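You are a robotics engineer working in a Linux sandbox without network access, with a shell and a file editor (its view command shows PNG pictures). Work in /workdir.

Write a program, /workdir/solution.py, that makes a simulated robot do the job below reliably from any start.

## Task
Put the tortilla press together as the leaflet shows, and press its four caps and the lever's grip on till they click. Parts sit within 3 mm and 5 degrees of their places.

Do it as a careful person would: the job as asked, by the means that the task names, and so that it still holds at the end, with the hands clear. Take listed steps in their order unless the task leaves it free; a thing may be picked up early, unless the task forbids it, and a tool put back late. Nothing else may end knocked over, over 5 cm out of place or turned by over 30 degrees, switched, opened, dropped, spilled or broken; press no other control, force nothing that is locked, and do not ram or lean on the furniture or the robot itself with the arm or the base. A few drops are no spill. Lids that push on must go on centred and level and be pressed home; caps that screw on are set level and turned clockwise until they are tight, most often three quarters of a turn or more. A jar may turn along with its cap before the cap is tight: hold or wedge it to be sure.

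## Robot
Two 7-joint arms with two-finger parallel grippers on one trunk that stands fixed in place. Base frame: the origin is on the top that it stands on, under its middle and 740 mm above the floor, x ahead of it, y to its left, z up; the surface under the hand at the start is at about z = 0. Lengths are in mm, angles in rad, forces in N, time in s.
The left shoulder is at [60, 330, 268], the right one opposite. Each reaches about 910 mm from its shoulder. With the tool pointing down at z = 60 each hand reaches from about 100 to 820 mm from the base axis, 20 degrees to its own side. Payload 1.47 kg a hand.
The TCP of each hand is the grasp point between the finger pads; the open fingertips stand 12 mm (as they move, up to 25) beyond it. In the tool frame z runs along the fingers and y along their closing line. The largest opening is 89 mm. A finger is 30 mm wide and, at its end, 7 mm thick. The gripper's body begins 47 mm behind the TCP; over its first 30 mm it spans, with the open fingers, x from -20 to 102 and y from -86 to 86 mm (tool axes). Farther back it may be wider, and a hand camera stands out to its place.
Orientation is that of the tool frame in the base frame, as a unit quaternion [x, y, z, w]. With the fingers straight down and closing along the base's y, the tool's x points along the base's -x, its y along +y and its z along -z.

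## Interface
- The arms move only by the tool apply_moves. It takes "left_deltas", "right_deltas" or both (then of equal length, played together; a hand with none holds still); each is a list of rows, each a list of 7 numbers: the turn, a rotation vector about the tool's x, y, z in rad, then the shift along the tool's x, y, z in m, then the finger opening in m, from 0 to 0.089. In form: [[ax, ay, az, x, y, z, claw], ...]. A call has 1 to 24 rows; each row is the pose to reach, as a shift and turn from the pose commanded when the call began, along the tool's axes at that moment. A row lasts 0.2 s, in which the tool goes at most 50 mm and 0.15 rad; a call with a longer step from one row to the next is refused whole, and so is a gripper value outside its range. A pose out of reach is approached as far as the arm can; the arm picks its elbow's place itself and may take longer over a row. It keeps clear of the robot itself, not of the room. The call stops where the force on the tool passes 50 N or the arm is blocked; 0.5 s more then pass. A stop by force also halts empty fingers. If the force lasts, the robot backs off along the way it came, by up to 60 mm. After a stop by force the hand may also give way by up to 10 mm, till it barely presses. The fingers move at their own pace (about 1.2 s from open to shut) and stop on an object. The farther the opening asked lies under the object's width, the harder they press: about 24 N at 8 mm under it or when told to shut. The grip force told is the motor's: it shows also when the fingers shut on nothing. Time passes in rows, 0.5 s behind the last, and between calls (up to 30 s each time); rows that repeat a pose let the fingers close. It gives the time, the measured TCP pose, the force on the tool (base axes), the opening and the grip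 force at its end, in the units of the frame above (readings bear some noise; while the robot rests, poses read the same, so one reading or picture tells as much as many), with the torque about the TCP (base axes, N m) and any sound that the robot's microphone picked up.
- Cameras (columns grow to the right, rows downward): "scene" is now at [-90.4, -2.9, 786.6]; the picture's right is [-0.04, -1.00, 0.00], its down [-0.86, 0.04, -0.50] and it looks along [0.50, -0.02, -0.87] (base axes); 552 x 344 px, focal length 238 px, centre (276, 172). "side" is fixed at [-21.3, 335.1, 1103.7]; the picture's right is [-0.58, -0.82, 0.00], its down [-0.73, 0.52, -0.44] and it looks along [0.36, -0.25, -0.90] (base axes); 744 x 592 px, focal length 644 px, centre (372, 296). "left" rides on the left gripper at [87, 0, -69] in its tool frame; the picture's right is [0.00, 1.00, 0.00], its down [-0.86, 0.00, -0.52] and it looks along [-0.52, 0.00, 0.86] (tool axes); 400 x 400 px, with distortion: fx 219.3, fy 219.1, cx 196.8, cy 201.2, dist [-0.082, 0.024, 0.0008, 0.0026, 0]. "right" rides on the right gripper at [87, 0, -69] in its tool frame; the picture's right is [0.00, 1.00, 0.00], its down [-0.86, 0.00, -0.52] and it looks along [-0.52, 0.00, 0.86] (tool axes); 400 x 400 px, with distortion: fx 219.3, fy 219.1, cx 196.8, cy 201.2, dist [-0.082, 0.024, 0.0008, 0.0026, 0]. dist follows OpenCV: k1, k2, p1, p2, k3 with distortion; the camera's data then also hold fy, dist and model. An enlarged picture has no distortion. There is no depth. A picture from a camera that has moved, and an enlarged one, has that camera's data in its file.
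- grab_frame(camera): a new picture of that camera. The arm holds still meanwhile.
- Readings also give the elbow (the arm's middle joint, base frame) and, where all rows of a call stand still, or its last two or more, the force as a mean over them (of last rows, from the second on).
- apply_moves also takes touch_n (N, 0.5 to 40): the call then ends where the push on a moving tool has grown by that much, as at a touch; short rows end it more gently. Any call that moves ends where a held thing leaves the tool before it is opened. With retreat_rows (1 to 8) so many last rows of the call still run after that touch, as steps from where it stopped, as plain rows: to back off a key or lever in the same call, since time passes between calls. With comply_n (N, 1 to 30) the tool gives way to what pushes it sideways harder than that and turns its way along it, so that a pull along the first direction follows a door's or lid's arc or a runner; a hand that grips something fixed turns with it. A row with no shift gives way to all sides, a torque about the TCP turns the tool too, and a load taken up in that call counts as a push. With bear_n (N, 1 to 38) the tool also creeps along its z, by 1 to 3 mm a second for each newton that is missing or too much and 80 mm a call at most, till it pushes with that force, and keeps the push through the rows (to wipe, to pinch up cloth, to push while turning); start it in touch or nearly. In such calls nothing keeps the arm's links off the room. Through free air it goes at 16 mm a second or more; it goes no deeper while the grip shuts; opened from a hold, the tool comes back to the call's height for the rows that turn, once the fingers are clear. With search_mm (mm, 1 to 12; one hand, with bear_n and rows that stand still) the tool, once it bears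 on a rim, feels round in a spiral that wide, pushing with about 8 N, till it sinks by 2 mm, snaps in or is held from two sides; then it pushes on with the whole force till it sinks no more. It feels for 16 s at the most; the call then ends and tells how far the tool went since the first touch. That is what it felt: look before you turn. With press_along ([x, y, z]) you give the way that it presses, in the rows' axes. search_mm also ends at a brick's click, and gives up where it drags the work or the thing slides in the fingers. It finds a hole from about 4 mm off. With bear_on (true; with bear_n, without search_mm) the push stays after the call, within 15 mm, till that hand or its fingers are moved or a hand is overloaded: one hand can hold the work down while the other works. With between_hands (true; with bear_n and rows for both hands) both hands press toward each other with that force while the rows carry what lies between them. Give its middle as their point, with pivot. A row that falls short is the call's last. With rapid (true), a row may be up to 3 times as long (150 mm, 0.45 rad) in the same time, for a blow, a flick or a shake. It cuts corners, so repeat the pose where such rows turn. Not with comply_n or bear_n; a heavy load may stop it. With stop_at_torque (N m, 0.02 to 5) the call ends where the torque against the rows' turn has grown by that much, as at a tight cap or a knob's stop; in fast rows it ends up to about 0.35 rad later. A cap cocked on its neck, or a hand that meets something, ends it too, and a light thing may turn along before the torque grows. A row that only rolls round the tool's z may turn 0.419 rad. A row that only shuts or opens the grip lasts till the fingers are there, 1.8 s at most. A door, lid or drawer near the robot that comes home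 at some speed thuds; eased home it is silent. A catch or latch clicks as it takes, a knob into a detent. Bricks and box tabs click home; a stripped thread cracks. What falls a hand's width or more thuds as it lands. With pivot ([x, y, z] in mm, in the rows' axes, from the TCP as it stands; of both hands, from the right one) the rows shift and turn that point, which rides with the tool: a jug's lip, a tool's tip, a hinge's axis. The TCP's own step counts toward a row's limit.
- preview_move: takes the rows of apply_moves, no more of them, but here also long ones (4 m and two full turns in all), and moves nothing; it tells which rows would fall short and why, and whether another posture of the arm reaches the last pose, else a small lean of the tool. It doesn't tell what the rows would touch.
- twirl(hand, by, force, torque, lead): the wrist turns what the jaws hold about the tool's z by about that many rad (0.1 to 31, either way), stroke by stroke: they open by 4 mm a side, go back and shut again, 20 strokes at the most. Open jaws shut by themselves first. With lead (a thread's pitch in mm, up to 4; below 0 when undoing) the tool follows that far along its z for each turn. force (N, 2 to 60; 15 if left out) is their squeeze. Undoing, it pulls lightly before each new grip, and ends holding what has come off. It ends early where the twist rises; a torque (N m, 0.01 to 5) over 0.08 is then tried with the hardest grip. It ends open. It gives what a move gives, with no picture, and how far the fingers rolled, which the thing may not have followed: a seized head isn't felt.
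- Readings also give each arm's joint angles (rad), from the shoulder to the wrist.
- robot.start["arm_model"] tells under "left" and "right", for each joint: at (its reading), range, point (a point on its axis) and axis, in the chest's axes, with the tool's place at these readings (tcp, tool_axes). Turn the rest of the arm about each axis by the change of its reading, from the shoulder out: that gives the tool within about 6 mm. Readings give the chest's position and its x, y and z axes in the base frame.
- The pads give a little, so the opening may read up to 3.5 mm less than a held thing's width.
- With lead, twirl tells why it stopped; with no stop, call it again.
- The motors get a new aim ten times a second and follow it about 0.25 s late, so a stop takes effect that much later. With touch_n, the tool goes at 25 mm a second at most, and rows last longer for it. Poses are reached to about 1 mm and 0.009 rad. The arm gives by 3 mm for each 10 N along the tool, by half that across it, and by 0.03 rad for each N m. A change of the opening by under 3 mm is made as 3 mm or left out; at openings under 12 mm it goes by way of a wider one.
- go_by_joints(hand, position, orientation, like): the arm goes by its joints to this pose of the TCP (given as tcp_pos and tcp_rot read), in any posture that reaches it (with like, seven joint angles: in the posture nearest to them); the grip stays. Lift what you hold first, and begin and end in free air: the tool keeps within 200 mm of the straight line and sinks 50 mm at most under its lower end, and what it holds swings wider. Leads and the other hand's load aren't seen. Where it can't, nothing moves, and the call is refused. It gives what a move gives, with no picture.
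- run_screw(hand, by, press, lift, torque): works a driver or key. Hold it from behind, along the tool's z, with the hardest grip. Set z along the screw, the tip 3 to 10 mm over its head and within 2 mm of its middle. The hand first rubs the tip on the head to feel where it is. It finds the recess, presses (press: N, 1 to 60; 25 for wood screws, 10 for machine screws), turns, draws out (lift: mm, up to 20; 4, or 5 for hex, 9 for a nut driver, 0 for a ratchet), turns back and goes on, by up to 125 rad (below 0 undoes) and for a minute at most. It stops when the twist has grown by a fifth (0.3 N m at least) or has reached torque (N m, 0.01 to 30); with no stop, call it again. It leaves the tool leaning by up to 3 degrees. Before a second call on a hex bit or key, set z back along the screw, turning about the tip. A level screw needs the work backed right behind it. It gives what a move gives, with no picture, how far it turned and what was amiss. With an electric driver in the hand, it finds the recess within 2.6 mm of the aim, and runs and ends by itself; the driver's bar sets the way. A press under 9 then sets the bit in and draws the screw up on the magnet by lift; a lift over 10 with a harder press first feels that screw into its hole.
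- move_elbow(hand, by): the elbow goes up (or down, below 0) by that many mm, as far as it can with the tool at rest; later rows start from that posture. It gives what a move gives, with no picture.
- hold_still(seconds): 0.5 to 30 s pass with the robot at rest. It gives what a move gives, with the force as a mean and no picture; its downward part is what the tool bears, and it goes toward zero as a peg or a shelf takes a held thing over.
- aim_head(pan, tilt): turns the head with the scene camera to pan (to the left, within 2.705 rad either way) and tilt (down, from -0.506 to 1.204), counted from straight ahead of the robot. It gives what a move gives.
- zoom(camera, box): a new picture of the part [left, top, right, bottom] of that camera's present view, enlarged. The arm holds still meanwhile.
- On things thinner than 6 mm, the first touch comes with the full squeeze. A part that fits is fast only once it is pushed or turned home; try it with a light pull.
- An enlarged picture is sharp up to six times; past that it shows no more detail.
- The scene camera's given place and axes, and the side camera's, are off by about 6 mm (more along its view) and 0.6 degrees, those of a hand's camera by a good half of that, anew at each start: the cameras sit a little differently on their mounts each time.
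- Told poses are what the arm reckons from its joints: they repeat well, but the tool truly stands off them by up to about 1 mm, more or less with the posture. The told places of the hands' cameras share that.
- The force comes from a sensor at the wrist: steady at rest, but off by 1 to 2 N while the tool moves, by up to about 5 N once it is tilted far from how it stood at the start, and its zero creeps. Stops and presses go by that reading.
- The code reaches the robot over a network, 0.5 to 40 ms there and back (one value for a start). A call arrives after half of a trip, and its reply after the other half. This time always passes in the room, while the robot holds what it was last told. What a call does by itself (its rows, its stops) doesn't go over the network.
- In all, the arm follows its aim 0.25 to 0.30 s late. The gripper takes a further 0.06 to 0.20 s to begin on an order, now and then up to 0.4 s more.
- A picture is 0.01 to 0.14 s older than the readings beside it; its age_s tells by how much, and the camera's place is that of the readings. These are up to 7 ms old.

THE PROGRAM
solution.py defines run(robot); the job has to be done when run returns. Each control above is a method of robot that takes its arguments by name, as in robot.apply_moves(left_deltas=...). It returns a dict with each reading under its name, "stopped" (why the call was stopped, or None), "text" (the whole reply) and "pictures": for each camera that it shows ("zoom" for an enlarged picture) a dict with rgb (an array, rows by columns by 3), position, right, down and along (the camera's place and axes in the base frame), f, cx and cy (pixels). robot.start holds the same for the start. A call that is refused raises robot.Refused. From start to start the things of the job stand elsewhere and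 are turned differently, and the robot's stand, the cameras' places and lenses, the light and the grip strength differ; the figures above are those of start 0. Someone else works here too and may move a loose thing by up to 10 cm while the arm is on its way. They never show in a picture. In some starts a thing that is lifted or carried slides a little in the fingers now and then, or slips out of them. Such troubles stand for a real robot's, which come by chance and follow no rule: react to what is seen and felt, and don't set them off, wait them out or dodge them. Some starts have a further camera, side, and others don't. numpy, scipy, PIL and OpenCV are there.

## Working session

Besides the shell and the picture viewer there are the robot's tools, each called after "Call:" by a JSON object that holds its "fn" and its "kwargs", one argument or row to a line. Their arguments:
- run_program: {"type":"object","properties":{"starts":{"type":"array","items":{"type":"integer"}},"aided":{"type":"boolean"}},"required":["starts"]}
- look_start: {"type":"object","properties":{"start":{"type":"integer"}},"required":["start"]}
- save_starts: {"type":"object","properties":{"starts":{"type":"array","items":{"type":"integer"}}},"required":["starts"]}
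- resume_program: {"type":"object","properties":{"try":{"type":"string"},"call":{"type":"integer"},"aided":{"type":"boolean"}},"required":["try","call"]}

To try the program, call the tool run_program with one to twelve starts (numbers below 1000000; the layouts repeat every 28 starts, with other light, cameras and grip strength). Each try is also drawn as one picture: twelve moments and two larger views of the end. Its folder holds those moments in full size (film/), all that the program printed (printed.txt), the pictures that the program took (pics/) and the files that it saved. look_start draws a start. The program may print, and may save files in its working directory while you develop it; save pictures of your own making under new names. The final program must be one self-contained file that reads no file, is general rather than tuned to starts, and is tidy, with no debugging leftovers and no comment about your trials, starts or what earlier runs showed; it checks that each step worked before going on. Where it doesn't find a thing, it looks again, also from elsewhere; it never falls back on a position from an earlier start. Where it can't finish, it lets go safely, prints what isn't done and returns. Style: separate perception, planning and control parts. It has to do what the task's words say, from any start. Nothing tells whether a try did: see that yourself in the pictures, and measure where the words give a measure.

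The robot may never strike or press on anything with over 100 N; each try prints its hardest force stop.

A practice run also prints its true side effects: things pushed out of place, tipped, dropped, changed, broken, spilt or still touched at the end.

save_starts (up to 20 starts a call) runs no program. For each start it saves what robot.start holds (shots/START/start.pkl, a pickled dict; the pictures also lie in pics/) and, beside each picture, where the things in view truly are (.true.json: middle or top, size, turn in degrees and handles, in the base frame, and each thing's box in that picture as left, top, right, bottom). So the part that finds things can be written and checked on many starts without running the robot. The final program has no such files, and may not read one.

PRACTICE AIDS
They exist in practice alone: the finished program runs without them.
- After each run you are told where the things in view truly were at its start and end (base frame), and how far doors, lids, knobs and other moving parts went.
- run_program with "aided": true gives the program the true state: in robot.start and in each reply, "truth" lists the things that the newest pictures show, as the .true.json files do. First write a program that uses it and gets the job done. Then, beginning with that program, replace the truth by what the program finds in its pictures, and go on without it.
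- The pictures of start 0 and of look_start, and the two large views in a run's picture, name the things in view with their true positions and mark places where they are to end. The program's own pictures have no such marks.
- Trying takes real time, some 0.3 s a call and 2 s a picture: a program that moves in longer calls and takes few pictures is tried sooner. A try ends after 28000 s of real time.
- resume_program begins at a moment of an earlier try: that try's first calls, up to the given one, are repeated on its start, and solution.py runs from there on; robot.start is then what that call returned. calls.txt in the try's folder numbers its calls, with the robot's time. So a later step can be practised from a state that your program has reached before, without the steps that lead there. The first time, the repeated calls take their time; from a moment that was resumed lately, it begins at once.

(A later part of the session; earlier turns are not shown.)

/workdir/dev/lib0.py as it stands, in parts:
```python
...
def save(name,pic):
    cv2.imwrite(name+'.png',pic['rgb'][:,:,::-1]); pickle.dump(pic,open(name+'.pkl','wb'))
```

View /workdir/dev/ends047.png

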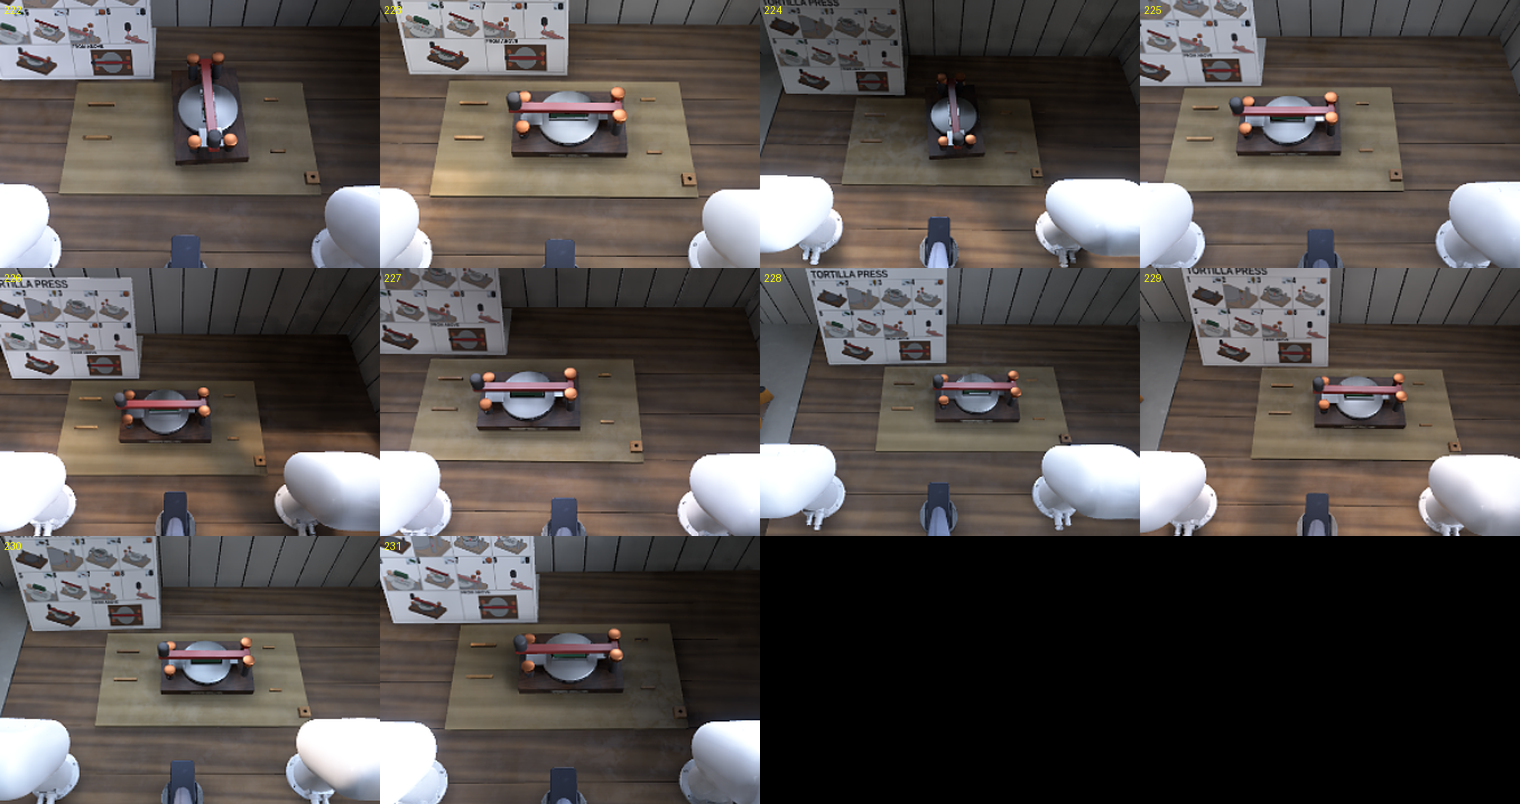

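```bash
cd /workdir; for d in runs/047_*; do echo "${d: -3}: head looks $(grep -c aim_head $d/calls.txt) at $(grep aim_head $d/calls.txt | awk '{printf "%s ",$2}') | other notes: $(grep -v -c '^[0-9]* [0-9.]* s [a-z_]*$' $d/calls.txt)"; done; grep -h -v '^[0-9]* [0-9.]* s [a-z_]*$' runs/047_*/calls.txt | cut -d' ' -f4- | cut -c1-90 | sed 's/[0-9.]\+/N/g' | sort | uniq -c | sort -rn | head
```

```text
222: head looks 2 at 8.5 74.7  | other notes: 0
223: head looks 2 at 11.7 72.9  | other notes: 0
224: head looks 2 at 12.0 75.5  | other notes: 0
225: head looks 3 at 12.0 69.6 426.1  | other notes: 0
226: head looks 2 at 11.8 70.4  | other notes: 0
227: head looks 2 at 11.9 79.7  | other notes: 0
228: head looks 2 at 8.8 74.4  | other notes: 0
229: head looks 3 at 12.2 72.4 162.5  | other notes: 0
230: head looks 2 at 12.1 79.5  | other notes: 0
231: head looks 9 at 12.2 79.8 175.2 216.3 437.4 498.2 733.1 1019.8 1058.4  | other notes: 0
```

```bash
cd /workdir; ls runs/047_start231/pics | head -8; ls runs/047_start231/pics | wc -l; python - <<'EOF'
for s in (225,229,231):
    L=[l.split() for l in open(f'runs/047_start{s}/calls.txt')]
    for k,i in enumerate([i for i,l in enumerate(L) if l[3]=='aim_head'][2:]):
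        print(s,L[i][0],L[i][1],' '.join({'apply_moves':'m','go_by_joints':'J','preview_move':'p','hold_still':'h','zoom':'Z','aim_head':'A','grab_frame':'G'}[l[3]] for l in L[i-24:i+1]))
EOF
```

```text
000_left.json
000_left.png
000_right.json
000_right.png
000_scene.json
000_scene.png
000_side.json
000_side.png
366
225 306 426.1 J h Z J h Z J h Z m m J p m p h Z m m m m m m J A
229 109 162.5 J h Z J h Z J h Z m J J p m p h Z m m m m m m J A
231 108 175.2 p m h Z J h Z m m J p m p h Z m m m m m J m m J A
231 131 216.3 J A G Z Z Z Z Z Z J m h Z J h Z J h Z J h Z m J A
231 284 437.4 J h Z J h Z J h Z m J p m p h Z m m m m m m m J A
231 320 498.2 h Z J J m h Z J h Z m J p m p h Z m m m m m m J A
231 475 733.1 m J m h Z J h Z J J h Z J h Z m J p m p h Z m J A
231 667 1019.8 J h Z J h Z J h Z m J p m p h Z m m m m m m m J A
231 697 1058.4 Z Z J m h Z J h Z m J p m p h Z m m m m m m m J A
```

```bash
cd /workdir; python - <<'EOF'
from PIL import Image, ImageDraw
import glob,os
ev=[(225,306),(229,109),(231,108),(231,131),(231,284),(231,320),(231,475),(231,667),(231,697)]
print([os.path.basename(f) for f in sorted(glob.glob('runs/047_start225/pics/*.png'))[4:16]])
W=170; m=Image.new('RGB',(W*8,W*5))
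for n,(s,c) in enumerate(ev):
    L=[l.split() for l in open(f'runs/047_start{s}/calls.txt')]
    pics=sorted(glob.glob(f'runs/047_start{s}/pics/*zoom*.png')); z=[int(l[0]) for l in L if l[3]=='zoom']
    if len(pics)!=len(z): print('count differs',s,len(pics),len(z))
    before=[i for i,k in enumerate(z) if k<c][-2:]; after=[i for i,k in enumerate(z) if k>c][6:8]
    for j,i in enumerate(before+after):
        im=Image.open(pics[i]).convert('RGB').resize((W,W),Image.LANCZOS); ImageDraw.Draw(im).text((3,3),f'{s} c{z[i]} '+('before' if j<2 else 'after'),fill='yellow'); m.paste(im,(W*(4*(n%2)+j),W*(n//2)))
m.save('dev/v.png')
EOF
```

```text
['006_scene.png', '007_zoom.png', '008_zoom.png', '009_zoom.png', '010_zoom.png', '011_zoom.png', '012_zoom.png', '016_zoom.png', '020_zoom.png', '023_zoom.png', '027_zoom.png', '030_zoom.png']
```

View /workdir/dev/v.png

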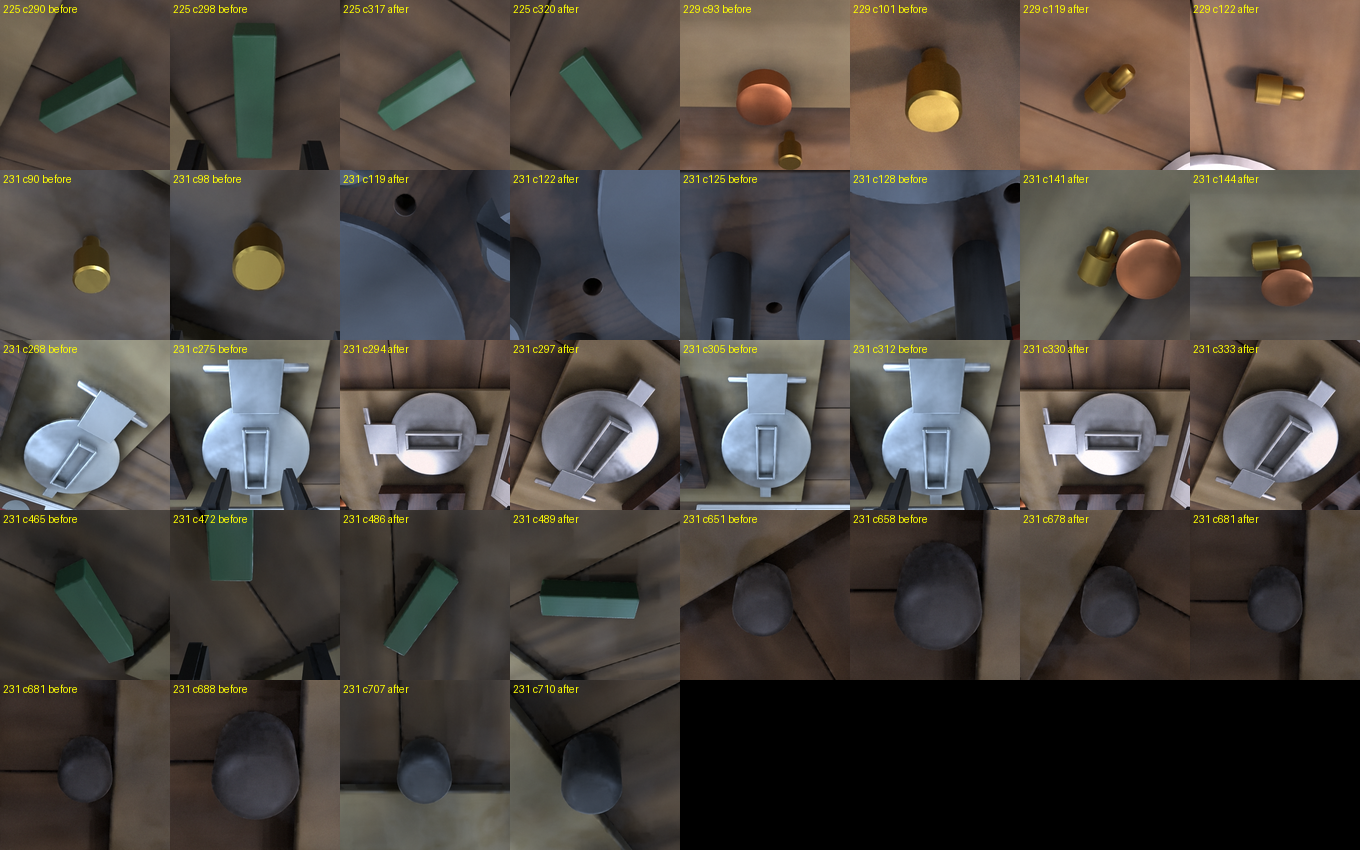

